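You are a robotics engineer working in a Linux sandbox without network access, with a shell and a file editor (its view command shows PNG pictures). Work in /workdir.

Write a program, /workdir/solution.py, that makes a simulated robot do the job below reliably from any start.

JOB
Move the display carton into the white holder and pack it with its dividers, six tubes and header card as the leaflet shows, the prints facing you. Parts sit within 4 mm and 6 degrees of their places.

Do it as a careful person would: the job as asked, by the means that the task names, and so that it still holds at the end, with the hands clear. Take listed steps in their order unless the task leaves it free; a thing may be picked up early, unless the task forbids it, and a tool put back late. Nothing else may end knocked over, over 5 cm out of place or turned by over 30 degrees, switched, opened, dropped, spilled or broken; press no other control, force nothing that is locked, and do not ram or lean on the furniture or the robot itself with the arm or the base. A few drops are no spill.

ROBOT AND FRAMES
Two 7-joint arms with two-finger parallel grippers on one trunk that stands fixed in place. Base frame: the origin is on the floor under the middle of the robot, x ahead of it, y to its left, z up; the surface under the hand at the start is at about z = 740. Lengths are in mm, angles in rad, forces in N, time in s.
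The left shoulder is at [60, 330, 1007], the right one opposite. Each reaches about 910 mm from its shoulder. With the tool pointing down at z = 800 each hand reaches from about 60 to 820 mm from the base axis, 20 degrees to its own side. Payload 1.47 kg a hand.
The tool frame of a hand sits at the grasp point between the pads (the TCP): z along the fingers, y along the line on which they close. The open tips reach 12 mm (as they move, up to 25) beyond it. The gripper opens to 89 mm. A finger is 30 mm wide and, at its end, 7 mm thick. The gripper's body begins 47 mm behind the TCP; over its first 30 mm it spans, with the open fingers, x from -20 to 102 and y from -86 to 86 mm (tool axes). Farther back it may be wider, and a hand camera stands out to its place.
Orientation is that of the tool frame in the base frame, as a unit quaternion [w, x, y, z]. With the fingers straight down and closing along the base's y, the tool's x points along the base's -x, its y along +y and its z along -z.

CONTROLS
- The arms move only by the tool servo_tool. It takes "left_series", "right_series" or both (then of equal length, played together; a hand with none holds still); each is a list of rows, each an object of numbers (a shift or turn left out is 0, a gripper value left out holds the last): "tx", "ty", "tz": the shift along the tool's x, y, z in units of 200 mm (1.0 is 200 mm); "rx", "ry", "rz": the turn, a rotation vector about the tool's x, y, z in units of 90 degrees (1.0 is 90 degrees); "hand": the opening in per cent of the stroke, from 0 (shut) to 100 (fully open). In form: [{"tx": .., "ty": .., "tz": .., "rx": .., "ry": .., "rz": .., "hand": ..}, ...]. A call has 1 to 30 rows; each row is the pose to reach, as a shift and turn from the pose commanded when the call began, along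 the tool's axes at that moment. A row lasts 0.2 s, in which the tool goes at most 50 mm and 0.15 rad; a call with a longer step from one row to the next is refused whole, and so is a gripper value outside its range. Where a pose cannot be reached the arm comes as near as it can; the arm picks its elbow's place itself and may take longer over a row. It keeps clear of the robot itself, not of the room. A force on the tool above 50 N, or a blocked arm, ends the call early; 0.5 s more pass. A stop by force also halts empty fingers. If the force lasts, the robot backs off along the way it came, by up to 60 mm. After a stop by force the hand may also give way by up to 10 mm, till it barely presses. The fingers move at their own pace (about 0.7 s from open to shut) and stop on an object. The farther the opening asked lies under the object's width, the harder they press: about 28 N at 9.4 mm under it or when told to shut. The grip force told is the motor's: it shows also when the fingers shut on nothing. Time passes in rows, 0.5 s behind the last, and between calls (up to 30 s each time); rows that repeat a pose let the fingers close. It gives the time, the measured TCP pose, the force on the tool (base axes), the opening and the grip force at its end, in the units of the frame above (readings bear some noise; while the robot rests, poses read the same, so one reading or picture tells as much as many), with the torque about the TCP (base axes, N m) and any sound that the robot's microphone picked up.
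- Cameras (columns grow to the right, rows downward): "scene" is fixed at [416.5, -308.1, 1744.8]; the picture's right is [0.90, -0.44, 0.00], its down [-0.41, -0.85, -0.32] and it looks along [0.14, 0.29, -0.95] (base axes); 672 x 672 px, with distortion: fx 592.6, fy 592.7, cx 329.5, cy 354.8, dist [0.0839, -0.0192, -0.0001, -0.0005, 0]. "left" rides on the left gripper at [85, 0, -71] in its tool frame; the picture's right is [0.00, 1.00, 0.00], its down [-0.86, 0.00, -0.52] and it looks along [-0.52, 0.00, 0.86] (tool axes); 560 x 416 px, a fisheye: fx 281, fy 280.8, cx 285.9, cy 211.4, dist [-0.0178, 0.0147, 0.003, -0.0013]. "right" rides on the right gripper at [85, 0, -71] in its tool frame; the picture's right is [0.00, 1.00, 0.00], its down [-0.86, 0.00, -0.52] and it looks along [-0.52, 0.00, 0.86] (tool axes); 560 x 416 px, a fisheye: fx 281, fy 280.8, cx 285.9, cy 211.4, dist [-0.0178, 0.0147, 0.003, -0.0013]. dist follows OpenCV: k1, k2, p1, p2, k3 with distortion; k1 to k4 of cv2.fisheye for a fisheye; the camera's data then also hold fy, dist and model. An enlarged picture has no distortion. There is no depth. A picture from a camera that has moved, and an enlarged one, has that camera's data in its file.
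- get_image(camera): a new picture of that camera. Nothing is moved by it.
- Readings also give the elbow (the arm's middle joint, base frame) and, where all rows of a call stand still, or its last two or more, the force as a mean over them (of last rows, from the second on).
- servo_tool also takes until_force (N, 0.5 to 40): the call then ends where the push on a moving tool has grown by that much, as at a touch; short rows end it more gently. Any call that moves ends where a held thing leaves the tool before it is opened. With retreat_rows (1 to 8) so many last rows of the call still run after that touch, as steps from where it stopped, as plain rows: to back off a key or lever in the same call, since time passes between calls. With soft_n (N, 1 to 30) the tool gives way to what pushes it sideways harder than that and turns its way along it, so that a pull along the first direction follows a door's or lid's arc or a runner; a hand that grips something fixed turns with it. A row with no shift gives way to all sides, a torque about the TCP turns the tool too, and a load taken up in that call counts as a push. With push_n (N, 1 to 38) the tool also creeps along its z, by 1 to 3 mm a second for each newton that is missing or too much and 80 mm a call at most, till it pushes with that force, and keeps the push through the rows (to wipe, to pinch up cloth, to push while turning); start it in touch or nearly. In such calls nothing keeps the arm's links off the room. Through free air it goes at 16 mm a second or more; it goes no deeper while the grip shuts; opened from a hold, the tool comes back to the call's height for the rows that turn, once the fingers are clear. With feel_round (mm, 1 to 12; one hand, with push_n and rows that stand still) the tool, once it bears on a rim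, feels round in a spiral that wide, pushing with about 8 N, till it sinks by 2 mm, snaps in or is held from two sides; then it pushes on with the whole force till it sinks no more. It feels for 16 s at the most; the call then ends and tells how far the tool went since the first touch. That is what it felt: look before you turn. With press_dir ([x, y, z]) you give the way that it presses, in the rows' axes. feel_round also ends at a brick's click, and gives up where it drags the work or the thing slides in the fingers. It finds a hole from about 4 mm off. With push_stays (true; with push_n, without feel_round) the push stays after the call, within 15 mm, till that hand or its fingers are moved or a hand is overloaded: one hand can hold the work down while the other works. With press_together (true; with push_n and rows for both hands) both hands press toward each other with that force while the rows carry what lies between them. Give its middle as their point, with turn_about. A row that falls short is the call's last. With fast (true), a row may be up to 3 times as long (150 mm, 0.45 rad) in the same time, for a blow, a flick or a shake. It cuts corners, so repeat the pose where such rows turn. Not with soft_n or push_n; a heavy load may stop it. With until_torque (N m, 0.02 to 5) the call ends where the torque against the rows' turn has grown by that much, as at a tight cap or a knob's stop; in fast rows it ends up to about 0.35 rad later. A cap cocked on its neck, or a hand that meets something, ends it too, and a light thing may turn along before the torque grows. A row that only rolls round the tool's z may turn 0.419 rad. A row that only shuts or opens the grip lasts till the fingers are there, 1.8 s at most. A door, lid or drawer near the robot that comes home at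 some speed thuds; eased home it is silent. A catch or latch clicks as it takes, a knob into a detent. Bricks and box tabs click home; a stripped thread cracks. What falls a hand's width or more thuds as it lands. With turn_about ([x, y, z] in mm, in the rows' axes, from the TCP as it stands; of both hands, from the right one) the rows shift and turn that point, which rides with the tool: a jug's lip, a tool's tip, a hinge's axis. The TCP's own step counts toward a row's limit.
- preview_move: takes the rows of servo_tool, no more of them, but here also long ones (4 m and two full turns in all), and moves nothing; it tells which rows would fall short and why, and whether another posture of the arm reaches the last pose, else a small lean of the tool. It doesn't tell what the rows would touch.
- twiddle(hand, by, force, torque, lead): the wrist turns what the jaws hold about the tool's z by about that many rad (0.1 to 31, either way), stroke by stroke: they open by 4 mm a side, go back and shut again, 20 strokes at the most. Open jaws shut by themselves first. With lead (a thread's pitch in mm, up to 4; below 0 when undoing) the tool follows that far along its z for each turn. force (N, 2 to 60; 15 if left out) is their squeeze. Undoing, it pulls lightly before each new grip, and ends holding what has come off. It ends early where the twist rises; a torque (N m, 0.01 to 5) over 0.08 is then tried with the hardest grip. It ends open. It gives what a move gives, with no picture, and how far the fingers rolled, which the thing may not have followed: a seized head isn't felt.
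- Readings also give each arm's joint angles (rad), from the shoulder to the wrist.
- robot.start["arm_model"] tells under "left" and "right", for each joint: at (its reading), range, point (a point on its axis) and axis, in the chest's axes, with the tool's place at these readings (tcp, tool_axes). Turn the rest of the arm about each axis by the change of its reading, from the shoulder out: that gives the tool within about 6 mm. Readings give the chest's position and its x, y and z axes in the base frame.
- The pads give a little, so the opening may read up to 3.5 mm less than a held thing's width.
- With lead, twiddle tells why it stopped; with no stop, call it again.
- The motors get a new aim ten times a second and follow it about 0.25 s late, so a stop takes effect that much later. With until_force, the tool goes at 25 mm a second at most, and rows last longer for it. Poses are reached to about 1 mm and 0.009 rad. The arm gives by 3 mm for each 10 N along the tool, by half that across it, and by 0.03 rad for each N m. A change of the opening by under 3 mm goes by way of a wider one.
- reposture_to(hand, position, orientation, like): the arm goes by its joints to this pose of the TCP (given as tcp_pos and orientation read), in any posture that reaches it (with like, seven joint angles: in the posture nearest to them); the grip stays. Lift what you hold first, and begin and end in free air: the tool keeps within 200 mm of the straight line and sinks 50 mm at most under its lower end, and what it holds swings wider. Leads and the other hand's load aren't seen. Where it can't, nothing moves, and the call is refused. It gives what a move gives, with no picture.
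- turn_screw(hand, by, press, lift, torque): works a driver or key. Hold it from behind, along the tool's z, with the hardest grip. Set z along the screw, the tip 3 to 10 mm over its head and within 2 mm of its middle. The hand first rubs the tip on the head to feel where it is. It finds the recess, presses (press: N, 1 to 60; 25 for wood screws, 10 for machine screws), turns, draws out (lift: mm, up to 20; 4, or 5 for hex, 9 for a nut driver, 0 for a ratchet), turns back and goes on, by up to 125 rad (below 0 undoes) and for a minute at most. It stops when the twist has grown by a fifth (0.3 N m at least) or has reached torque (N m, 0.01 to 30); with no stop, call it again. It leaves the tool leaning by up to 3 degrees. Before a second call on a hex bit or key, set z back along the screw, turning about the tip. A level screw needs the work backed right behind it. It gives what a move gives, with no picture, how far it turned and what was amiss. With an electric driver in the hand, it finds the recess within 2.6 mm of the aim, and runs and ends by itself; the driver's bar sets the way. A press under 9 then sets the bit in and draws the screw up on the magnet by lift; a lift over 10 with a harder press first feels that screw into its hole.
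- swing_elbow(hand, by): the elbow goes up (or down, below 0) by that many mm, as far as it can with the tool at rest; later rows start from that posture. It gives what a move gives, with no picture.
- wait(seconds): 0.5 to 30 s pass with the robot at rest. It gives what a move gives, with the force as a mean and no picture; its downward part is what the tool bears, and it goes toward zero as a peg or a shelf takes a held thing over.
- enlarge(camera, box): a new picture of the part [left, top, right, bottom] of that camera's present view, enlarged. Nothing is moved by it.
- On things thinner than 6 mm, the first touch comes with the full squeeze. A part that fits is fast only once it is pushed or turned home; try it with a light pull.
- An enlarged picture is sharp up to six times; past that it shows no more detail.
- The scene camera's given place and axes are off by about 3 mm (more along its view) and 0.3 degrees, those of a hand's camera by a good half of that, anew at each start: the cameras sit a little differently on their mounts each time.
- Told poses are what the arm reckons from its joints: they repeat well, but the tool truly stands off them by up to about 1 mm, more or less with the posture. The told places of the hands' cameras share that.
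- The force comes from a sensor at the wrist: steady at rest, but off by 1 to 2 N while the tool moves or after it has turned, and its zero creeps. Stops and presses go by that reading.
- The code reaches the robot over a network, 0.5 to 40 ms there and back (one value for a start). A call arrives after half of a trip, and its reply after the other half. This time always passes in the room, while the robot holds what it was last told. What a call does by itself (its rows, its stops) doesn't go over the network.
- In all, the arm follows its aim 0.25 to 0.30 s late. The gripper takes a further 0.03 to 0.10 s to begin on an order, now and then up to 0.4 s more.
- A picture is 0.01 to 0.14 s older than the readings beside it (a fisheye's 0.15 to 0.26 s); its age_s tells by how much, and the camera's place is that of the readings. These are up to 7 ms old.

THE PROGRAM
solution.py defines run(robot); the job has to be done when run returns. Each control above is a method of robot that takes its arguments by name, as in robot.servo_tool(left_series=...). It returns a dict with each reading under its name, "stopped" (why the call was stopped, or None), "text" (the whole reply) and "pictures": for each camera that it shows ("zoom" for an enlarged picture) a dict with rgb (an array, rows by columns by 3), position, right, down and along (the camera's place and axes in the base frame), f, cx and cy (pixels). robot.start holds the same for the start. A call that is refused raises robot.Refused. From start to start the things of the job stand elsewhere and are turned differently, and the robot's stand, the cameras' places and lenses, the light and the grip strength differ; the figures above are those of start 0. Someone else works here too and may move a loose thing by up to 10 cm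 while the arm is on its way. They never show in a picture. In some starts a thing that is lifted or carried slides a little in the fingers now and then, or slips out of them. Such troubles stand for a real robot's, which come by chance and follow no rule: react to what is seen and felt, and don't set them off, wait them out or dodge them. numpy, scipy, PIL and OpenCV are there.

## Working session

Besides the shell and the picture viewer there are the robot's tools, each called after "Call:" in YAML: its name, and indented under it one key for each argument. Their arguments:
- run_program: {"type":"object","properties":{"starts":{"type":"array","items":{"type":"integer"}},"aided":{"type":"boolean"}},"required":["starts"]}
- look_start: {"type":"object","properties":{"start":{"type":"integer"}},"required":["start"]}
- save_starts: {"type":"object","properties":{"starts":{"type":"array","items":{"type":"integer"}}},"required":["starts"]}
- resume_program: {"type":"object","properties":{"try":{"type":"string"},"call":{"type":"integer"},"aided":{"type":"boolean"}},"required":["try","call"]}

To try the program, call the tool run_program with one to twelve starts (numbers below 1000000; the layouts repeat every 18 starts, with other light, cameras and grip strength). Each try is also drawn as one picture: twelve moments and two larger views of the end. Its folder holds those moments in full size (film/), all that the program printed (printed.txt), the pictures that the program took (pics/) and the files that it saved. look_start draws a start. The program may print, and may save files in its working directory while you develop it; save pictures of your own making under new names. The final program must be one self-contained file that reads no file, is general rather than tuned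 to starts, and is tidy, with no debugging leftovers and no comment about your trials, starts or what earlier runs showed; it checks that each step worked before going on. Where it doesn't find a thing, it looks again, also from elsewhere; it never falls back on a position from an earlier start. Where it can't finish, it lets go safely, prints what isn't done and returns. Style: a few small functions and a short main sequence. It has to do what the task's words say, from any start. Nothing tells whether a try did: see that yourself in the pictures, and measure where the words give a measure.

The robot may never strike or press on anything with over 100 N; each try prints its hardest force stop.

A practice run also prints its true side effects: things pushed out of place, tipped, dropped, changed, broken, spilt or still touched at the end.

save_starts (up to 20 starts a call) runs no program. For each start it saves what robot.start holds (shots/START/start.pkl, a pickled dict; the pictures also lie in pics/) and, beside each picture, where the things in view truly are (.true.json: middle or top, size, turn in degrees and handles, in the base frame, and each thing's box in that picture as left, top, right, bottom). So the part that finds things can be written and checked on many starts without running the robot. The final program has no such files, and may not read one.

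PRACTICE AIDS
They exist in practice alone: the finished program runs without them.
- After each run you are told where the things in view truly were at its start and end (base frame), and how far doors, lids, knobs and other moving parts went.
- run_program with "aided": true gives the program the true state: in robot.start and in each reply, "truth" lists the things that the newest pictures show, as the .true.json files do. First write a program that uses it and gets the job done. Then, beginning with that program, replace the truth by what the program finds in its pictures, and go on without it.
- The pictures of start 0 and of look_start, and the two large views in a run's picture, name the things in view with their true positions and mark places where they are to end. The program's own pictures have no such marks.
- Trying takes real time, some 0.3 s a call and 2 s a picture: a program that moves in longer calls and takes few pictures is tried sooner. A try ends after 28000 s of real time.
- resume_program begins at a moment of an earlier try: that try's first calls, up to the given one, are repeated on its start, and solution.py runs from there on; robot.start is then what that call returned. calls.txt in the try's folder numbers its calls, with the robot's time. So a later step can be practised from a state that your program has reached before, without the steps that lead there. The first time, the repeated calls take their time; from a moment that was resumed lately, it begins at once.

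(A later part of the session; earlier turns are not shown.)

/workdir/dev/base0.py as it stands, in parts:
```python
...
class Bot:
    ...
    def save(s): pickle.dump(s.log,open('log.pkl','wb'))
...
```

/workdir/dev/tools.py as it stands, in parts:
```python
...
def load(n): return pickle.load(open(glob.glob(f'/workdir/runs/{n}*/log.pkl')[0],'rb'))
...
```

```bash
cd /workdir; cat dev/o0.txt | tail -n 1; for r in 011_start59 011_start57; do echo == $r; grep -E "PLAN|MISHAP|FAIL|misfit|SURVEY|stopped|END|sound|GONE" runs/$r/dbg.txt | cut -c1-190 | head -n 110; done
```

```text
44 40 R:pin>up(-25,0/0) R:gre>up(-17,0/0) R:car(-16,12/12) L:lon(114,13/10) R:sho(92,8/8) L:sho(99,16/16) R:cre(-38,0/0) R:gre(-36,0/0) R:pin(-36,0/0) R:cre(-28,0/0) R:gre(-26,0/0) R:pin(-22,10/10) L:hea(37,30/30)
== 011_start59
[21 55s] PLAN seat 0->None left green tube cost -20 w10 o36 [674.7  74.7 746.5] y-175.1 t0.0 -> [ 327.  -109.1  738.4] y-135.0 t0.0 toolz [-0.0, 0.0, -1.0] [-0.0, -0.0, -1.0] cpu 2.2
[49 114s] PLAN seat 0->0 left carton cost -18 w10 o36 [355.3 185.3 740.4] y154.9 t0.2 -> [607.5  49.9 746.2] y-0.2 t0.3 toolz [-0.0, 0.0, -1.0] [0.01, 0.0, -1.0] cpu 0.7
[75 155s]    misfit 0 0.03
[75 155s] PLAN seat 1->1 left long divider cost 101 w3 o11 [702.5 319.5 746.1] y0.4 t0.4 -> [605.6  50.  749.1] y-0.4 t0.3 toolz [0.16, 0.01, -0.99] [0.01, 0.0, -1.0] cpu 1.0
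[104 194s]    misfit 1 0.15
[104 194s] PLAN seat 2->2 left short divider cost 90 w3 o14 [650.4 273.6 745.7] y0.7 t0.4 -> [606.2  74.2 749.2] y89.5 t0.3 toolz [-0.0, 0.01, -1.0] [0.01, 0.0, -1.0] cpu 2.0
[118 213s]    stopped: stopped in row 10 (left hand): the held thing left the tool; the commanded pose is now the measured one
[118 213s] MISHAP stopped in row 10 (left hand): the held thing left the tool; the commanded pose is now the measured one
[119 215s] SURVEY
[130 231s] PLAN seat 2->2 left short divider cost 90 w3 o14 [648.1 273.4 745.7] y0.1 t0.4 -> [606.2  74.2 749.2] y89.5 t0.3 toolz [-0.0, 0.01, -1.0] [0.01, 0.0, -1.0] cpu 1.9
[161 276s]    misfit 2 0.19
[161 276s] PLAN seat 3->3 left short divider cost 89 w3 o14 [650.2 366.  746.4] y0.7 t0.4 -> [605.8  25.6 749.1] y-90.4 t0.3 toolz [-0.0, 0.01, -1.0] [0.01, 0.0, -1.0] cpu 1.0
[187 313s]    misfit 3 0.09
[187 313s] PLAN seat 4->4 left cream tube cost -38 w10 o36 [454.2 -36.4 740. ] y-114.2 t0.0 -> [627.1  98.6 749.3] y179.6 t0.3 toolz [-0.0, -0.0, -1.0] [0.01, 0.0, -1.0] cpu 1.4
[213 352s]    misfit 4 0.09
[213 352s] PLAN seat 5->5 left green tube cost -36 w10 o36 [ 327.  -109.8  741.8] y-134.9 t0.2 -> [626.8  49.5 749.3] y179.6 t0.3 toolz [-0.0, 0.0, -1.0] [0.01, 0.0, -1.0] cpu 2.7
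[237 392s]    misfit 5 0.24
[237 392s] PLAN seat 6->6 left pink tube cost -37 w10 o36 [470.3  45.1 740. ] y31.3 t0.0 -> [626.5   0.5 749.2] y-0.4 t0.3 toolz [0.0, 0.0, -1.0] [0.01, 0.0, -1.0] cpu 2.3
[248 410s]    stopped: stopped in row 10 (left hand): the held thing left the tool; the commanded pose is now the measured one
[248 410s] MISHAP stopped in row 10 (left hand): the held thing left the tool; the commanded pose is now the measured one
[249 412s] SURVEY
[260 427s] PLAN seat 6->6 left pink tube cost -37 w10 o36 [470.   45.4 740. ] y29.7 t0.0 -> [626.5   0.5 749.2] y-0.4 t0.3 toolz [-0.0, -0.0, -1.0] [0.01, 0.0, -1.0] cpu 2.1
[287 469s]    misfit 6 0.18
[287 469s] PLAN seat 7->7 right cream tube cost -26 w10 o36 [ 667.  -334.4  745.5] y116.3 t0.0 -> [586.2  99.  749.1] y179.6 t0.3 toolz [0.0, 0.0, -1.0] [0.01, 0.0, -1.0] cpu 0.6
[318 516s]    misfit 7 0.28
[318 516s] PLAN seat 8->8 right green tube cost -30 w10 o36 [ 470.1 -145.9  740. ] y124.6 t0.0 -> [585.8  49.5 749.1] y179.5 t0.3 toolz [0.0, 0.0, -1.0] [0.01, 0.0, -1.0] cpu 1.2
[330 534s]    stopped: stopped in row 10 (right hand): the held thing left the tool; the commanded pose is now the measured one
[330 534s] MISHAP stopped in row 10 (right hand): the held thing left the tool; the commanded pose is now the measured one
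[331 536s] SURVEY
[342 553s] PLAN seat 8->8 right green tube cost -30 w10 o36 [ 470.1 -145.5  740. ] y123.9 t0.0 -> [585.8  49.5 749.1] y179.5 t0.3 toolz [0.0, -0.0, -1.0] [0.01, 0.0, -1.0] cpu 1.3
[374 597s]    misfit 8 0.19
[374 597s] PLAN seat 9->9 right pink tube cost -24 w10 o36 [725.4 -55.5 740. ] y-90.4 t0.0 -> [585.4   0.7 749. ] y-0.4 t0.3 toolz [0.17, -0.0, -0.98] [0.01, 0.17, -0.98] cpu 0.8
[404 638s]    misfit 9 0.22
[404 638s] PLAN seat 10->10 left header card cost 17 w2 o20 [753.7 320.1 746. ] y0.0 t1.1 -> [650.6  49.1 749.4] y-0.5 t0.3 toolz [0.05, 0.01, -1.0] [0.01, 0.0, -1.0] cpu 1.1
[434 683s]    misfit 10 0.52
[439 691s] END wall 860 cpu 139
== 011_start57
[22 55s] PLAN seat 0->0 right carton cost -20 w10 o36 [455.9 108.  740.1] y143.0 t0.2 -> [606.5 -98.2 746. ] y0.1 t0.2 toolz [0.0, 0.0, -1.0] [0.0, 0.0, -1.0] cpu 0.9
[49 110s]    misfit 0 0.09
[49 110s] PLAN seat 1->1 left long divider cost 105 w3 o11 [699.7 171.  745.8] y-0.3 t0.4 -> [604.7 -97.9 749. ] y-0.1 t0.2 toolz [0.15, -0.0, -0.99] [0.0, 0.0, -1.0] cpu 1.3
[80 156s]    misfit 1 0.21
[80 156s] PLAN seat 2->2 left short divider cost 90 w3 o14 [648.  124.9 746.1] y0.2 t0.4 -> [605.  -73.2 749.1] y89.8 t0.2 toolz [-0.01, 0.0, -1.0] [0.0, 0.0, -1.0] cpu 1.7
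[107 194s]    misfit 2 0.64
[107 194s] PLAN seat 3->3 left short divider cost 93 w3 o14 [647.8 216.5 746.2] y0.8 t0.4 -> [ 605.3 -121.5  749. ] y89.8 t0.2 toolz [-0.01, -0.14, -0.99] [0.14, 0.0, -0.99] cpu 0.7
[137 237s]    misfit 3 0.44
[137 237s] PLAN seat 4->4 left cream tube cost -37 w10 o36 [ 338.2 -210.4  740. ] y22.4 t0.0 -> [626.2 -47.8 749.2] y0.1 t0.2 toolz [0.07, -0.16, -0.98] [0.0, -0.17, -0.99] cpu 2.2
[165 280s]    misfit 4 0.16
[165 280s] PLAN seat 5->5 right green tube cost -36 w10 o36 [ 515.5 -267.8  740. ] y-104.9 t0.0 -> [626.3 -96.9 749.1] y0.1 t0.2 toolz [0.0, -0.0, -1.0] [0.0, 0.0, -1.0] cpu 2.2
[195 328s]    misfit 5 0.05
[195 328s] PLAN seat 6->6 right pink tube cost -35 w10 o36 [ 505.2 -428.3  740. ] y113.3 t0.0 -> [ 626.4 -146.1  748.9] y-179.9 t0.2 toolz [0.0, 0.0, -1.0] [0.0, 0.0, -1.0] cpu 1.6
[206 344s]    stopped: stopped in row 10 (right hand): the held thing left the tool; the commanded pose is now the measured one
[206 344s] MISHAP stopped in row 10 (right hand): the held thing left the tool; the commanded pose is now the measured one
[207 347s] SURVEY
[218 361s] PLAN seat 6->6 right pink tube cost -35 w10 o36 [ 505.2 -428.5  740. ] y112.1 t0.0 -> [ 626.4 -146.1  748.9] y-179.9 t0.2 toolz [-0.0, 0.0, -1.0] [0.0, 0.0, -1.0] cpu 1.5
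[226 371s] PLAN seat 6->6 right pink tube cost -35 w10 o36 [ 508.  -419.7  740. ] y123.2 t0.1 -> [ 626.4 -146.1  748.9] y-179.9 t0.2 toolz [0.0, 0.0, -1.0] [0.0, 0.0, -1.0] cpu 1.6
[252 409s]    misfit 6 0.08
[252 409s] PLAN seat 7->7 left cream tube cost -30 w10 o36 [ 451.5 -179.7  740. ] y-177.9 t0.0 -> [585.2 -48.1 749.1] y-179.9 t0.2 toolz [0.0, -0.0, -1.0] [0.0, 0.0, -1.0] cpu 1.7
[281 456s]    misfit 7 0.33
[281 456s] PLAN seat 8->8 right green tube cost -26 w10 o36 [ 481.9 -333.7  740. ] y63.6 t0.0 -> [585.4 -97.  749. ] y-179.9 t0.2 toolz [0.0, 0.0, -1.0] [0.0, 0.0, -1.0] cpu 1.4
[311 503s]    misfit 8 0.11
[311 503s] PLAN seat 9->9 right pink tube cost -22 w10 o36 [ 728.2 -179.8  740. ] y-120.4 t0.0 -> [ 585.5 -146.1  748.9] y0.2 t0.2 toolz [0.15, -0.09, -0.98] [0.0, 0.18, -0.98] cpu 0.5
[325 526s]    stopped: stopped (right hand): the held thing left the tool; the commanded pose is now the measured one
[325 526s]    sound: thud
[325 526s] MISHAP stopped (right hand): the held thing left the tool; the commanded pose is now the measured one
[325 526s] SURVEY
[337 541s]    low [('pink tube', 0.04, 11444)] GONE ['pink tube']
[337 541s] PLAN seat 9->None right pink tube cost 67 w33 o58 [ 775.3 -225.5  756.2] y155.4 t93.7 -> [ 408.8 -111.4  762.9] y-150.0 t97.5 toolz [-0.07, -0.01, -1.0] [0.01, 0.0, -1.0] cpu 1.9
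[354 572s]    stopped: stopped (right hand): the held thing left the tool; the commanded pose is now the measured one
[354 572s]    sound: thud
[354 572s] MISHAP stopped (right hand): the held thing left the tool; the commanded pose is now the measured one
[355 575s] SURVEY
[366 588s]    low [('pink tube', 0.01, 14019)] GONE ['pink tube']
[366 588s] PLAN seat 9->None left pink tube cost 96 w33 o58 [527.4 -60.4 761.2] y32.5 t99.9 -> [ 361.6 -138.6  739.7] y-135.0 t0.0 toolz [0.35, 0.21, -0.91] [0.69, 0.69, -0.24] cpu 2.5
[382 621s]    stopped: stopped (left hand): the held thing left the tool; the commanded pose is now the measured one
[382 621s]    sound: thud
[382 621s] MISHAP stopped (left hand): the held thing left the tool; the commanded pose is now the measured one
[383 623s] SURVEY
[395 638s]    low [('pink tube', 0.06, 11671)] GONE ['pink tube']
[395 638s] PLAN seat 9->None left pink tube cost 106 w33 o58 [494.3 -96.4 756.1] y48.7 t97.3 -> [ 361.6 -138.6  739.7] y-135.0 t0.0 toolz [0.33, 0.32, -0.89] [0.66, 0.66, -0.34] cpu 1.8
[411 667s] MISHAP it found no way there; nothing moved
[414 677s] SURVEY
[428 695s]    low [('pink tube', 0.05, 11794)] GONE ['pink tube']
[428 695s] PLAN seat 9->None left pink tube cost 101 w33 o58 [493.4 -95.4 756.6] y48.7 t97.7 -> [ 361.6 -138.6  739.7] y-135.0 t0.0 toolz [0.32, 0.34, -0.89] [0.66, 0.66, -0.34] cpu 2.7
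[444 725s] MISHAP it found no way there; nothing moved
[447 736s] SURVEY
[461 755s]    low [('pink tube', 0.05, 11760)] GONE ['pink tube']
[461 755s] PLAN seat 9->None left pink tube cost 101 w33 o58 [493.3 -94.  756.6] y48.5 t97.4 -> [ 361.6 -138.6  739.7] y-135.0 t0.0 toolz [0.32, 0.33, -0.89] [0.66, 0.66, -0.34] cpu 3.0
[477 786s] MISHAP it found no way there; nothing moved
[480 796s] SURVEY
[494 814s]    low [('pink tube', 0.04, 11577)] GONE ['pink tube']
[494 814s] MISHAP no way to get at the pink tube
[494 814s] SURVEY
[504 832s] MISHAP no way to get at the pink tube
[504 832s] SURVEY
[514 848s] MISHAP no way to get at the pink tube
[514 848s] SURVEY
[524 865s] MISHAP no way to get at the pink tube
[524 865s] SURVEY
[534 881s] MISHAP no way to get at the pink tube
[534 881s] SURVEY
[544 897s] MISHAP no way to get at the pink tube
[544 897s] SURVEY
[554 913s] MISHAP no way to get at the pink tube
[554 913s] SURVEY
[564 929s] MISHAP no way to get at the pink tube
[567 933s] END wall 1148 cpu 194
```

View /workdir/runs/011_start59/film.png

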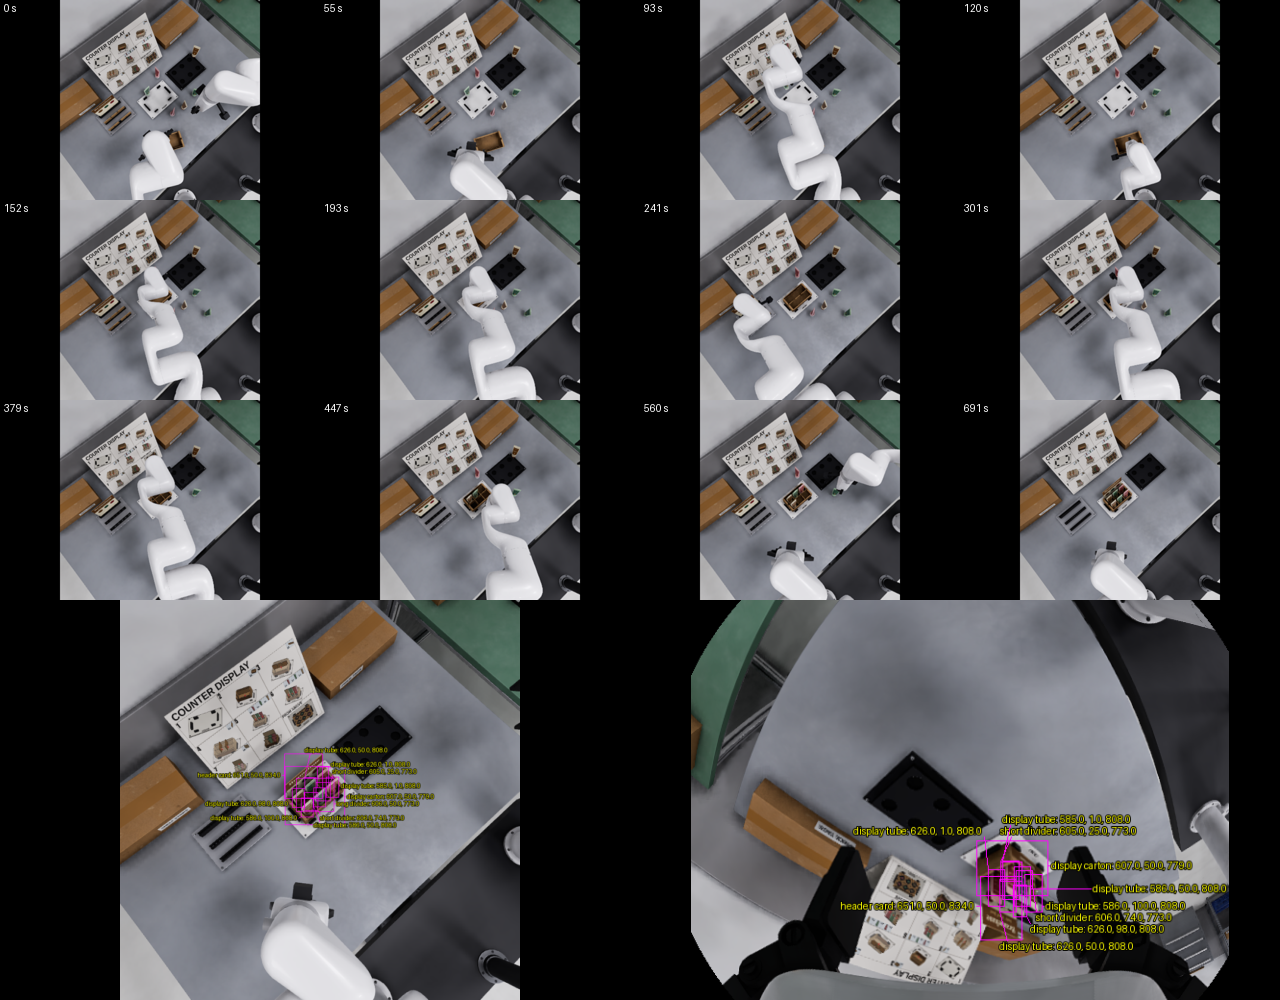

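```bash
cd /workdir/dev; cat > calls.py <<'E'
import pickle,sys,glob,numpy as np
d=sorted(glob.glob(f'/workdir/runs/{sys.argv[1]}*'))[-1]
C=pickle.load(open(d+'/calls.pkl','rb'))
for n in eval(sys.argv[2]):
    name,kw,r=C[n-1]
    if name in('get_image','enlarge') : print(n,name,kw.get('camera')); continue
    side=kw.get('hand') or ('left' if 'left_series' in kw else 'right' if 'right_series' in kw else sys.argv[3] if len(sys.argv)>3 else 'right')
    rows=kw.get(side+'_series')
    print(n,name,side,(len(rows),{k:round(v,3) for k,v in rows[-1].items() if abs(v)>2e-3 or k=='hand'}) if rows else '', 't',r['time_s'],r[side+'_tcp_pos'],'F',r[side+'_wrist_force'],'gap',r[side+'_finger_gap'],'gf',r[side+'_grip_force'],(r['stopped'] or '')[:60])
E
python calls.py 011_start59 "list(range(114,120))+list(range(141,147))+list(range(244,250))+list(range(326,332))"; echo; python calls.py 011_start57 "list(range(202,208))+list(range(320,326))+list(range(346,356))+list(range(375,384))"; python - <<'E'
import pickle
C=pickle.load(open('/workdir/runs/011_start59/calls.pkl','rb'))
print(C[117][2]['text'][:1500])
E
```

```text
114 enlarge right
115 servo_tool left (1, {'ty': 0.01, 'tz': 0.05, 'rz': 0.006}) t 204.9 [647.8, 293.7, 871.8] F [-0.1, 0.2, 0.2] gap 14.1 gf 0.1 
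116 servo_tool left (17, {'tx': 0.002, 'tz': 0.33}) t 208.9 [648.3, 294.1, 805.5] F [0.5, -0.2, -0.2] gap 14.1 gf 0.1 
117 servo_tool left (2, {'hand': 0.0}) t 210.3 [648.3, 294.1, 805.7] F [0.1, 0.0, 0.0] gap 2.9 gf 21.0 
118 servo_tool left (10, {'tx': -0.003, 'tz': -0.38}) t 212.8 [647.4, 294.3, 872.8] F [-0.6, 0.2, -0.1] gap 0.0 gf 20.1 stopped in row 10 (left hand): the held thing left the tool;
119 servo_tool left (10, {'tz': -0.38}) t 215.4 [648.1, 293.7, 949.2] F [0.4, -0.3, -0.6] gap 0.0 gf 19.5 
141 servo_tool left (1, {'tx': -0.016, 'tz': 0.05}) t 245.6 [647.9, 297.3, 872.0] F [0.3, -0.2, -0.1] gap 14.4 gf 0.2 
142 servo_tool left (17, {'tx': 0.002, 'tz': 0.33}) t 249.6 [648.5, 297.2, 805.3] F [-0.1, 0.0, 0.1] gap 14.4 gf 0.1 
143 servo_tool left (2, {'hand': 0.0}) t 250.7 [648.5, 297.2, 805.3] F [0.0, -0.1, -0.1] gap 2.9 gf 20.3 
144 servo_tool left (10, {'tx': -0.003, 'tz': -0.38}) t 253.3 [648.0, 297.4, 881.5] F [0.0, -0.1, 0.0] gap 2.9 gf 21.0 
145 reposture_to left  t 255.1 [647.4, 298.1, 937.0] F [0.2, 0.8, 0.2] gap 2.9 gf 20.8 
146 reposture_to left  t 258.0 [584.3, 74.6, 939.4] F [-0.2, 0.1, 0.4] gap 2.9 gf 21.3 
244 enlarge right
245 servo_tool left (1, {'tz': 0.05, 'rz': 0.018}) t 401.9 [470.5, 45.3, 919.6] F [0.4, -0.2, 0.4] gap 35.8 gf 0.0 
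246 servo_tool left (17, {'tz': 0.33}) t 405.9 [469.4, 45.5, 852.6] F [0.3, 0.0, 0.1] gap 35.8 gf 0.1 
247 servo_tool left (2, {'hand': 0.0}) t 407.2 [469.5, 45.6, 853.4] F [0.0, 0.0, 0.1] gap 10.2 gf 24.3 
248 servo_tool left (10, {'tz': -0.38}) t 409.8 [470.0, 45.4, 919.9] F [0.2, 0.6, 0.0] gap 0.0 gf 20.4 stopped in row 10 (left hand): the held thing left the tool;
249 servo_tool left (10, {'tz': -0.38}) t 412.4 [469.6, 45.9, 997.4] F [0.4, -0.2, -0.1] gap 0.0 gf 19.5 
326 enlarge right
327 servo_tool right (1, {'tz': 0.05, 'rz': 0.008}) t 525.8 [469.7, -145.1, 919.5] F [0.1, 0.0, -0.2] gap 35.8 gf 0.1 
328 servo_tool right (17, {'tz': 0.33}) t 529.8 [469.9, -145.6, 853.1] F [-0.1, -0.1, 0.0] gap 35.8 gf 0.1 
329 servo_tool right (2, {'hand': 0.0}) t 531.2 [469.9, -145.7, 853.0] F [0.0, -0.1, 0.2] gap 9.9 gf 24.1 
330 servo_tool right (10, {'tz': -0.38}) t 533.5 [470.2, -145.5, 913.7] F [-0.2, -0.1, 0.7] gap 0.0 gf 19.0 stopped in row 10 (right hand): the held thing left the tool
331 servo_tool right (10, {'tz': -0.38}) t 536.1 [469.6, -145.4, 988.8] F [-0.3, -0.3, -0.2] gap 0.0 gf 18.4 

202 enlarge right
203 servo_tool right (1, {'tz': 0.05, 'rz': 0.013}) t 336.6 [505.6, -428.2, 918.9] F [0.4, 0.0, 0.0] gap 36.4 gf 0.1 
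204 servo_tool right (17, {'tz': 0.33}) t 340.5 [505.0, -428.3, 852.9] F [0.2, -0.1, 0.1] gap 36.4 gf 0.1 
205 servo_tool right (2, {'hand': 0.0}) t 341.9 [504.9, -428.3, 852.8] F [0.1, 0.2, 0.1] gap 10.4 gf 24.6 
206 servo_tool right (10, {'tz': -0.38}) t 344.5 [505.2, -428.4, 922.9] F [0.1, 0.2, 0.3] gap 0.0 gf 18.5 stopped in row 10 (right hand): the held thing left the tool
207 servo_tool right (10, {'tz': -0.38}) t 347.1 [505.2, -428.3, 999.8] F [0.2, -0.2, 0.2] gap 0.0 gf 19.0 
320 servo_tool right (17, {'tx': -0.057, 'tz': 0.325}) t 517.7 [728.4, -180.4, 852.9] F [-0.1, 0.2, -0.2] gap 36.0 gf 0.1 
321 servo_tool right (2, {'hand': 0.0}) t 519.1 [728.0, -180.5, 853.4] F [-0.2, 0.0, 0.1] gap 10.8 gf 24.8 
322 servo_tool right (10, {'tx': 0.066, 'tz': -0.374}) t 521.6 [728.3, -180.3, 929.3] F [-0.2, -0.2, -0.8] gap 10.8 gf 25.1 
323 reposture_to right  t 523.5 [727.9, -179.6, 983.6] F [-0.5, 0.3, -0.8] gap 10.8 gf 24.8 
324 reposture_to right  t 524.6 [728.1, -179.0, 1039.8] F [-0.6, 0.5, 0.3] gap 10.4 gf 0.3 
325 reposture_to right  t 526.0 [712.8, -174.4, 1044.9] F [-0.1, 0.0, 1.8] gap 0.0 gf 19.2 stopped (right hand): the held thing left the tool; the comm
346 enlarge left
347 enlarge right
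348 servo_tool right (1, {'tx': 0.006, 'tz': 0.049, 'rx': -0.003, 'ry': -0.005, 'rz': -0.002}) t 558.3 [738.6, -208.5, 841.6] F [-0.3, 0.0, 0.2] gap 58.0 gf 0.0 
349 servo_tool right (17, {'tx': 0.021, 'ty': -0.013, 'tz': 0.329}) t 562.3 [738.2, -208.8, 775.5] F [0.0, 0.0, 0.2] gap 57.6 gf 0.1 
350 servo_tool right (2, {'hand': 0.0}) t 563.9 [738.7, -209.3, 775.6] F [0.2, 0.2, 0.0] gap 35.3 gf 24.4 
351 servo_tool right (10, {'tx': -0.025, 'ty': 0.015, 'tz': -0.379}) t 566.5 [738.8, -209.4, 850.4] F [0.3, 0.1, -0.5] gap 35.3 gf 24.9 
352 reposture_to right  t 568.5 [750.1, -206.4, 911.6] F [0.1, -0.1, -0.6] gap 35.3 gf 25.3 
353 reposture_to right  t 571.0 [595.8, -122.1, 958.1] F [0.0, 0.1, -0.4] gap 35.3 gf 24.3 
354 reposture_to right  t 572.5 [469.2, -114.1, 945.2] F [0.0, -0.5, 0.1] gap 0.0 gf 19.4 stopped (right hand): the held thing left the tool; the comm
355 servo_tool right (10, {'tx': 0.008, 'tz': -0.38}) t 575.0 [470.7, -114.6, 1020.9] F [-0.1, 0.3, 0.1] gap 0.0 gf 19.5 
375 enlarge left
376 enlarge right
377 servo_tool left (1, {'tx': 0.021, 'ty': 0.004, 'tz': 0.039, 'rx': 0.012, 'ry': 0.004, 'rz': -0.004}) t 607.2 [477.0, -91.2, 869.8] F [0.2, 0.1, 0.6] gap 58.3 gf 0.1 
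378 servo_tool left (24, {'tx': 0.189, 'ty': 0.015, 'tz': 0.435}) t 612.6 [476.8, -91.4, 773.4] F [0.3, 0.2, -0.1] gap 58.3 gf 0.2 
379 servo_tool left (2, {'hand': 0.0}) t 613.9 [477.1, -91.3, 774.8] F [-0.4, 0.6, 2.6] gap 36.7 gf 24.6 
380 servo_tool left (14, {'tx': -0.209, 'ty': -0.016, 'tz': -0.481}) t 617.2 [476.8, -90.9, 879.5] F [0.0, 0.3, -0.8] gap 36.7 gf 25.0 
381 reposture_to left  t 618.3 [478.1, -89.8, 912.3] F [0.3, -0.1, -0.4] gap 36.7 gf 25.2 
382 reposture_to left  t 620.6 [438.4, -113.4, 888.3] F [-1.3, 0.2, -2.8] gap 0.0 gf 18.3 stopped (left hand): the held thing left the tool; the comma
383 servo_tool left (10, {'tx': -0.089, 'ty': -0.215, 'tz': -0.3}) t 623.2 [439.5, -112.2, 965.5] F [-0.1, 0.4, -1.0] gap 0.0 gf 18.4 
time_s: 212.8
left_tcp_pos: [647.4, 294.3, 872.8]
left_orientation: [-0.002, 0.708, -0.707, -0.001]
left_wrist_force: [-0.6, 0.2, -0.1]
left_ft_torque: [-0.02, -0.09, 0.0]
left_finger_gap: 0.0
left_grip_force: 20.1
left_joint angles: [0.054, 0.485, 0.009, 1.663, -0.01, 0.993, -1.499]
left_elbow: [243.0, 319.1, 1242.1]
right_tcp_pos: [383.8, -377.5, 1095.3]
right_orientation: [0.083, -0.408, 0.908, 0.037]
right_wrist_force: [0.8, 0.5, -0.4]
right_ft_torque: [-0.07, 0.19, -0.02]
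right_finger_gap: 88.0
right_grip_force: 0.1
right_joint angles: [-0.286, -0.585, 0.017, 2.229, 0.175, 1.419, 2.005]
right_elbow: [-52.9, -296.1, 1280.1]
left joints allow a turn about the tool's z of: [1.745, -5.061]
chest position: [0.1, -0.1, 1007.0]
chest axes: [[1.0, 0.0, 0.0001], [0.0, 1.0, 0.0], [-0.0001, 0.0, 1.0]]
stopped in row 10 (left hand): the held thing left the tool; the commanded pose is now the measured one
```

```bash
cd /workdir/runs; for d in 008_* 009_* 011_*; do echo $d $(stat -c '%w | %y' $d | cut -c12-19,49-58) $(ls -la --time-style=full-iso $d/pics | sed -n '4p;$p' | awk '{print substr($7,1,8)}' | tr '\n' ' ') $(wc -l < $d/calls.txt); done; awk '{print $4}' 011_start59/calls.txt | sort | uniq -c; ls 011_start59 011_start59/film; sed -n '/^\[337/,/^\[415/p' 011_start57/dbg.txt | cut -c1-220 | grep -v "see#.*ok.*moved 0" | head -50
```

```text
008_start36 00:45:17 00:45:44. 00:00:00 00:00:00 18
008_start37 00:45:39 00:46:04. 00:00:00 00:00:00 18
008_start38 00:44:47 00:45:18. 00:00:00 00:00:00 18
008_start39 00:44:47 00:45:17. 00:00:00 00:00:00 18
008_start40 00:45:15 00:45:43. 00:00:00 00:00:00 18
008_start41 00:44:48 00:45:19. 00:00:00 00:00:00 18
008_start42 00:45:14 00:45:41. 00:00:00 00:00:00 18
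008_start43 00:44:46 00:45:16. 00:00:00 00:00:00 18
008_start44 00:45:16 00:45:43. 00:00:00 00:00:00 18
008_start45 00:45:37 00:46:02. 00:00:00 00:00:00 18
008_start46 00:45:39 00:46:03. 00:00:00 00:00:00 18
008_start47 00:45:40 00:46:05. 00:00:00 00:00:00 18
009_start48 00:46:39 00:47:08. 00:00:00 00:00:00 18
009_start49 00:47:04 00:47:28. 00:00:00 00:00:00 18
009_start50 00:46:38 00:47:06. 00:00:00 00:00:00 18
009_start51 00:46:39 00:47:08. 00:00:00 00:00:00 18
009_start52 00:46:38 00:47:05. 00:00:00 00:00:00 18
009_start53 00:47:02 00:47:26. 00:00:00 00:00:00 18
011_start57 03:23:05 03:43:06. 00:00:00 00:00:00 564
011_start59 03:23:04 03:37:54. 00:00:00 00:00:00 439
     88 enlarge
     48 get_image
    102 reposture_to
    132 servo_tool
     69 wait
011_start59:
calls.pkl
calls.txt
dbg.txt
film
film.png
pics
printed.txt
snaps.pkl
solution.py

011_start59/film:
00_0s.png
01_55s.png
02_93s.png
03_120s.png
04_152s.png
05_193s.png
06_241s.png
07_301s.png
08_379s.png
09_447s.png
10_560s.png
11_691s.png
[337 541s]    low [('pink tube', 0.04, 11444)] GONE ['pink tube']
[337 541s]    see#63 pink tube ok [1.61] [ 775.3 -225.5  756.2] y155.4 t93.7 moved 1020.8/164.6 ERR[-0.3  1.   0.4] y0.4 t-0.3
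[337 541s] PLAN seat 9->None right pink tube cost 67 w33 o58 [ 775.3 -225.5  756.2] y155.4 t93.7 -> [ 408.8 -111.4  762.9] y-150.0 t97.5 toolz [-0.07, -0.01, -1.0] [0.01, 0.0, -1.0] cpu 1.9
[338 548s]    route right [1095, 910, 851]
[351 566s]    route right [850, 914, 910, 855]
[354 572s]    stopped: stopped (right hand): the held thing left the tool; the commanded pose is now the measured one
[354 572s]    sound: thud
[354 572s] MISHAP stopped (right hand): the held thing left the tool; the commanded pose is now the measured one
[354 572s] LET GO
[355 575s] SURVEY
[355 575s]    route right [1021, 1173]
[357 578s]    route left [1094, 1173]
[361 582s]    route left [1173, 1095]
[362 585s]    route right [1173, 1095]
[366 588s]    low [('pink tube', 0.01, 14019)] GONE ['pink tube']
[366 588s]    see#65 pink tube ok [1.51] [527.4 -60.4 761.2] y32.5 t99.9 moved 846.3/103.8 ERR[-0.6  1.3  0.1] y0.5 t-0.1
[366 588s] PLAN seat 9->None left pink tube cost 96 w33 o58 [527.4 -60.4 761.2] y32.5 t99.9 -> [ 361.6 -138.6  739.7] y-135.0 t0.0 toolz [0.35, 0.21, -0.91] [0.69, 0.69, -0.24] cpu 2.5
[367 595s]    route left [1094, 902, 877]
[376 604s]    see#66 pink tube ok [1.21, 1.2, 1.21] [526.6 -60.6 762.1] y32.3 t99.5 moved 1.5/1.2 ERR[-1.4  1.   1.4] y0.3 t-0.5
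[380 617s]    route left [879, 912, 912, 871]
[382 621s]    stopped: stopped (left hand): the held thing left the tool; the commanded pose is now the measured one
[382 621s]    sound: thud
[382 621s] MISHAP stopped (left hand): the held thing left the tool; the commanded pose is now the measured one
[382 621s] LET GO
[383 623s] SURVEY
[383 623s]    route left [965, 1173]
[386 627s]    route right [1095, 1173]
[390 631s]    route right [1173, 1095]
[391 634s]    route left [1172, 1095]
[395 638s]    low [('pink tube', 0.06, 11671)] GONE ['pink tube']
[395 638s]    see#67 pink tube ok [1.55] [494.3 -96.4 756.1] y48.7 t97.3 moved 838.6/107.0 ERR[-0.1  0.4 -0.3] y-0.3 t-0.7
[395 638s] PLAN seat 9->None left pink tube cost 106 w33 o58 [494.3 -96.4 756.1] y48.7 t97.3 -> [ 361.6 -138.6  739.7] y-135.0 t0.0 toolz [0.33, 0.32, -0.89] [0.66, 0.66, -0.34] cpu 1.8
[396 644s]    route left [1095, 902, 875]
[405 652s]    see#68 pink tube ok [1.24, 1.25, 1.25] [493.8 -97.3 758.4] y48.4 t97.4 moved 2.4/0.4 ERR[-0.8 -0.3  1.8] y-0.6 t-0.6
[409 665s]    route left [877, 912, 912, 861]
[411 667s] REFUSED reposture_to it found no way there; nothing moved
[411 667s] MISHAP it found no way there; nothing moved
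[411 667s] LET GO
[412 674s]    slide {'step': 5, 'touch': 4} off [-0.3 -0.4 33.3] 0.1 F [-0.2  0.2  0.5] gap 34.9
[414 677s] SURVEY
[414 677s]    route left [848, 903, 957, 1173]
[419 684s]    route right [1094, 1173]
[423 688s]    route right [1172, 1095]
[424 691s]    route left [1173, 1095]
[428 695s]    low [('pink tube', 0.05, 11794)] GONE ['pink tube']
[428 695s]    see#69 pink tube ok [1.58] [493.4 -95.4 756.6] y48.7 t97.7 moved 838.0/106.8 ERR[-0.   0.5 -0.3] y-0.3 t-0.3
[428 695s] PLAN seat 9->None left pink tube cost 101 w33 o58 [493.4 -95.4 756.6] y48.7 t97.7 -> [ 361.6 -138.6  739.7] y-135.0 t0.0 toolz [0.32, 0.34, -0.89] [0.66, 0.66, -0.34] cpu 2.7
[429 702s]    route left [1095, 902, 876]
[438 710s]    see#70 pink tube ok [1.23, 1.24, 1.24] [492.7 -95.7 758.2] y48.5 t97.4 moved 2.0/1.2 ERR[-0.8  0.2  1.6] y-0.5 t-0.6
[442 723s]    route left [877, 912, 912, 861]
```

View /workdir/runs/011_start57/film.png

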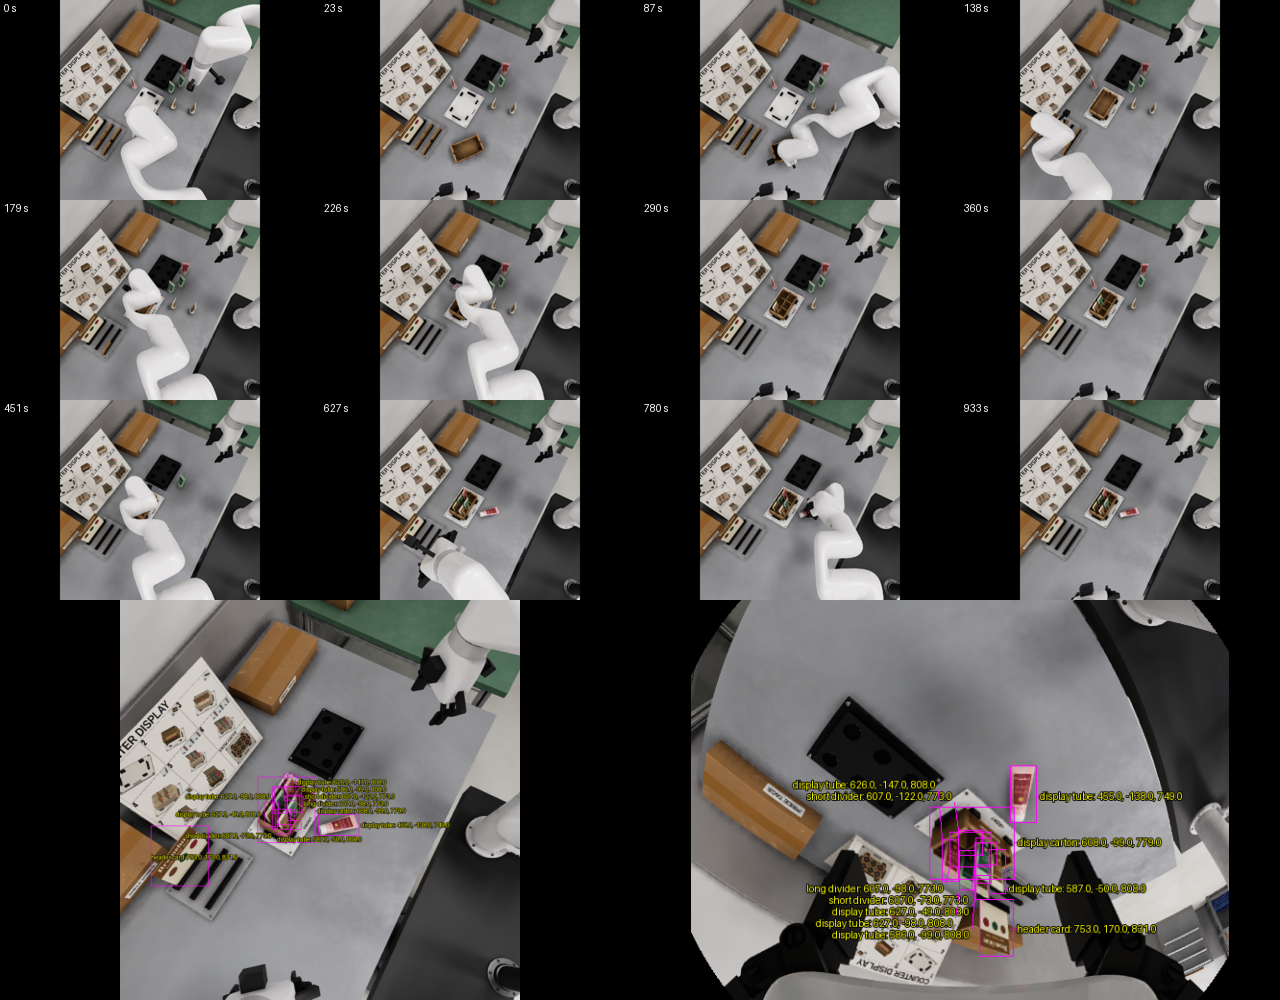

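```bash
cd /workdir/dev; sed -n '405,414p' ../runs/011_start57/calls.txt | cut -c1-330; grep -n "see#7[1-3]" ../runs/011_start57/dbg.txt | cut -c1-200; python - <<'E'
import pickle
C=pickle.load(open('/workdir/runs/011_start57/calls.pkl','rb'))
for c in C[407:412]: print(c[0],c[1] if c[0]=='reposture_to' else '',c[2]['left_joint angles'],c[2]['left_elbow'])
s=pickle.load(open('/workdir/shots/3/start.pkl','rb'))
print(s.keys()); print(s['arm_model']['left'])
E
```

```text
405 652.2 s enlarge
406 655.1 s servo_tool
407 660.5 s servo_tool
408 661.8 s servo_tool
409 665.1 s servo_tool
410 667.1 s reposture_to
411 673.6 s servo_tool
412 674.8 s servo_tool
413 677.3 s servo_tool
414 678.8 s reposture_to
194:[461 755s]    see#71 pink tube ok [1.57] [493.3 -94.  756.6] y48.5 t97.4 moved 837.8/106.7 ERR[-0.3  1.   0. ] y-0.5 t-0.6
197:[471 770s]    see#72 pink tube ok [1.25, 1.21, 1.22] [492.3 -94.9 759.2] y48.4 t97.4 moved 2.9/0.9 ERR[-1.3  0.1  2.6] y-0.6 t-0.6
209:[494 814s]    see#73 pink tube ok [1.06] [ 396.3 -191.2  734.8] y-137.5 t81.0 moved 828.3/143.7 ERR[-15.  -14.7  -5. ] y-6.5 t-17.0
servo_tool  [0.997, 0.794, 0.01, 1.489, -0.567, 1.03, -0.939] [193.0, 123.0, 1175.1]
servo_tool  [0.988, 0.637, 0.04, 1.445, -0.529, 1.215, -1.035] [177.0, 148.1, 1210.9]
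reposture_to {'hand': 'left', 'position': [461.35407879135266, -131.63657815607962, 912.019792037782], 'orientation': [0.22523089905901394, -0.40430509913028434, 0.8832664742741572, 0.07515826201834985], 'like': [0.9926116649701414, 0.6023680623905536, 0.04, 1.404365662021664, -0.5142728568838185, 1.282270955230591, -1.070519270174194]} [0.986, 0.599, 0.047, 1.41, -0.518, 1.279, -1.068] [173.0, 155.0, 1218.9]
servo_tool  [0.979, 0.791, 0.035, 1.494, -0.586, 1.033, -0.929] [195.0, 126.0, 1175.9]
servo_tool  [0.979, 0.791, 0.035, 1.494, -0.586, 1.033, -0.929] [195.0, 126.0, 1175.9]
dict_keys(['stopped', 'text', 'time_s', 'left_tcp_pos', 'left_orientation', 'left_wrist_force', 'left_ft_torque', 'left_finger_gap', 'left_grip_force', 'left_joint angles', 'left_elbow', 'right_tcp_pos', 'right_orientation', 'right_wrist_force', 'right_ft_torque', 'right_finger_gap', 'right_grip_force', 'right_joint angles', 'right_elbow', 'chest position', 'chest axes', 'pictures', 'arm_model'])
{'at': [0.10542, 0.17942, -0.78662, 1.74323, 0.13265, 1.27269, 2.43002], 'range': [[-3.05433, 3.05433], [-2.02458, 2.05949], [-3.05433, 3.05433], [-0.05236, 3.15905], [-3.05433, 3.05433], [-1.65806, 3.10669], [-3.05433, 3.05433]], 'point': [[60.0, 330.0, 0.0], [60.0, 330.0, 0.0], [112.0, 324.5, 288.3], [152.2, 357.6, 281.7], [423.8, 578.6, 254.8], [423.8, 578.6, 254.8], [481.4, 628.3, 157.8]], 'axis': [[0.0, 0.0, -1.0], [0.1051, 0.9945, 0.0], [-0.1775, 0.0188, -0.9839], [-0.6185, 0.7756, 0.1264], [-0.7237, -0.6249, 0.293], [-0.6536, 0.7569, 0.0], [-0.0005, -0.0004, 1.0]], 'slides': [False, False, False, False, False, False, False], 'tcp': [481.4, 628.4, 8.0], 'tool_axes': [[-1.0, -0.0006, -0.0005], [-0.0006, 1.0, 0.0004], [0.0005, 0.0004, -1.0]]}
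```

```bash
cd /workdir; python - <<'E'
from PIL import Image
import glob
fs=[f'/workdir/shots/{k}/pics/000_scene.png' for k in (1,2,5,7)]
import os
print(os.listdir('/workdir/shots/1'),os.listdir('/workdir/shots/1/pics'))
im=Image.new('RGB',(1344,1344))
for i,f in enumerate(fs): im.paste(Image.open(f),(i%2*672,i//2*672))
im.resize((1100,1100)).save('/workdir/pics/s.png')
E
```

```text
['start.pkl', 'pics'] ['000_scene.png', '000_left.json', '000_left.png', '000_scene.json', '000_scene.true.json', '000_right.true.json', '000_right.png', '000_left.true.json', '000_right.json']
```

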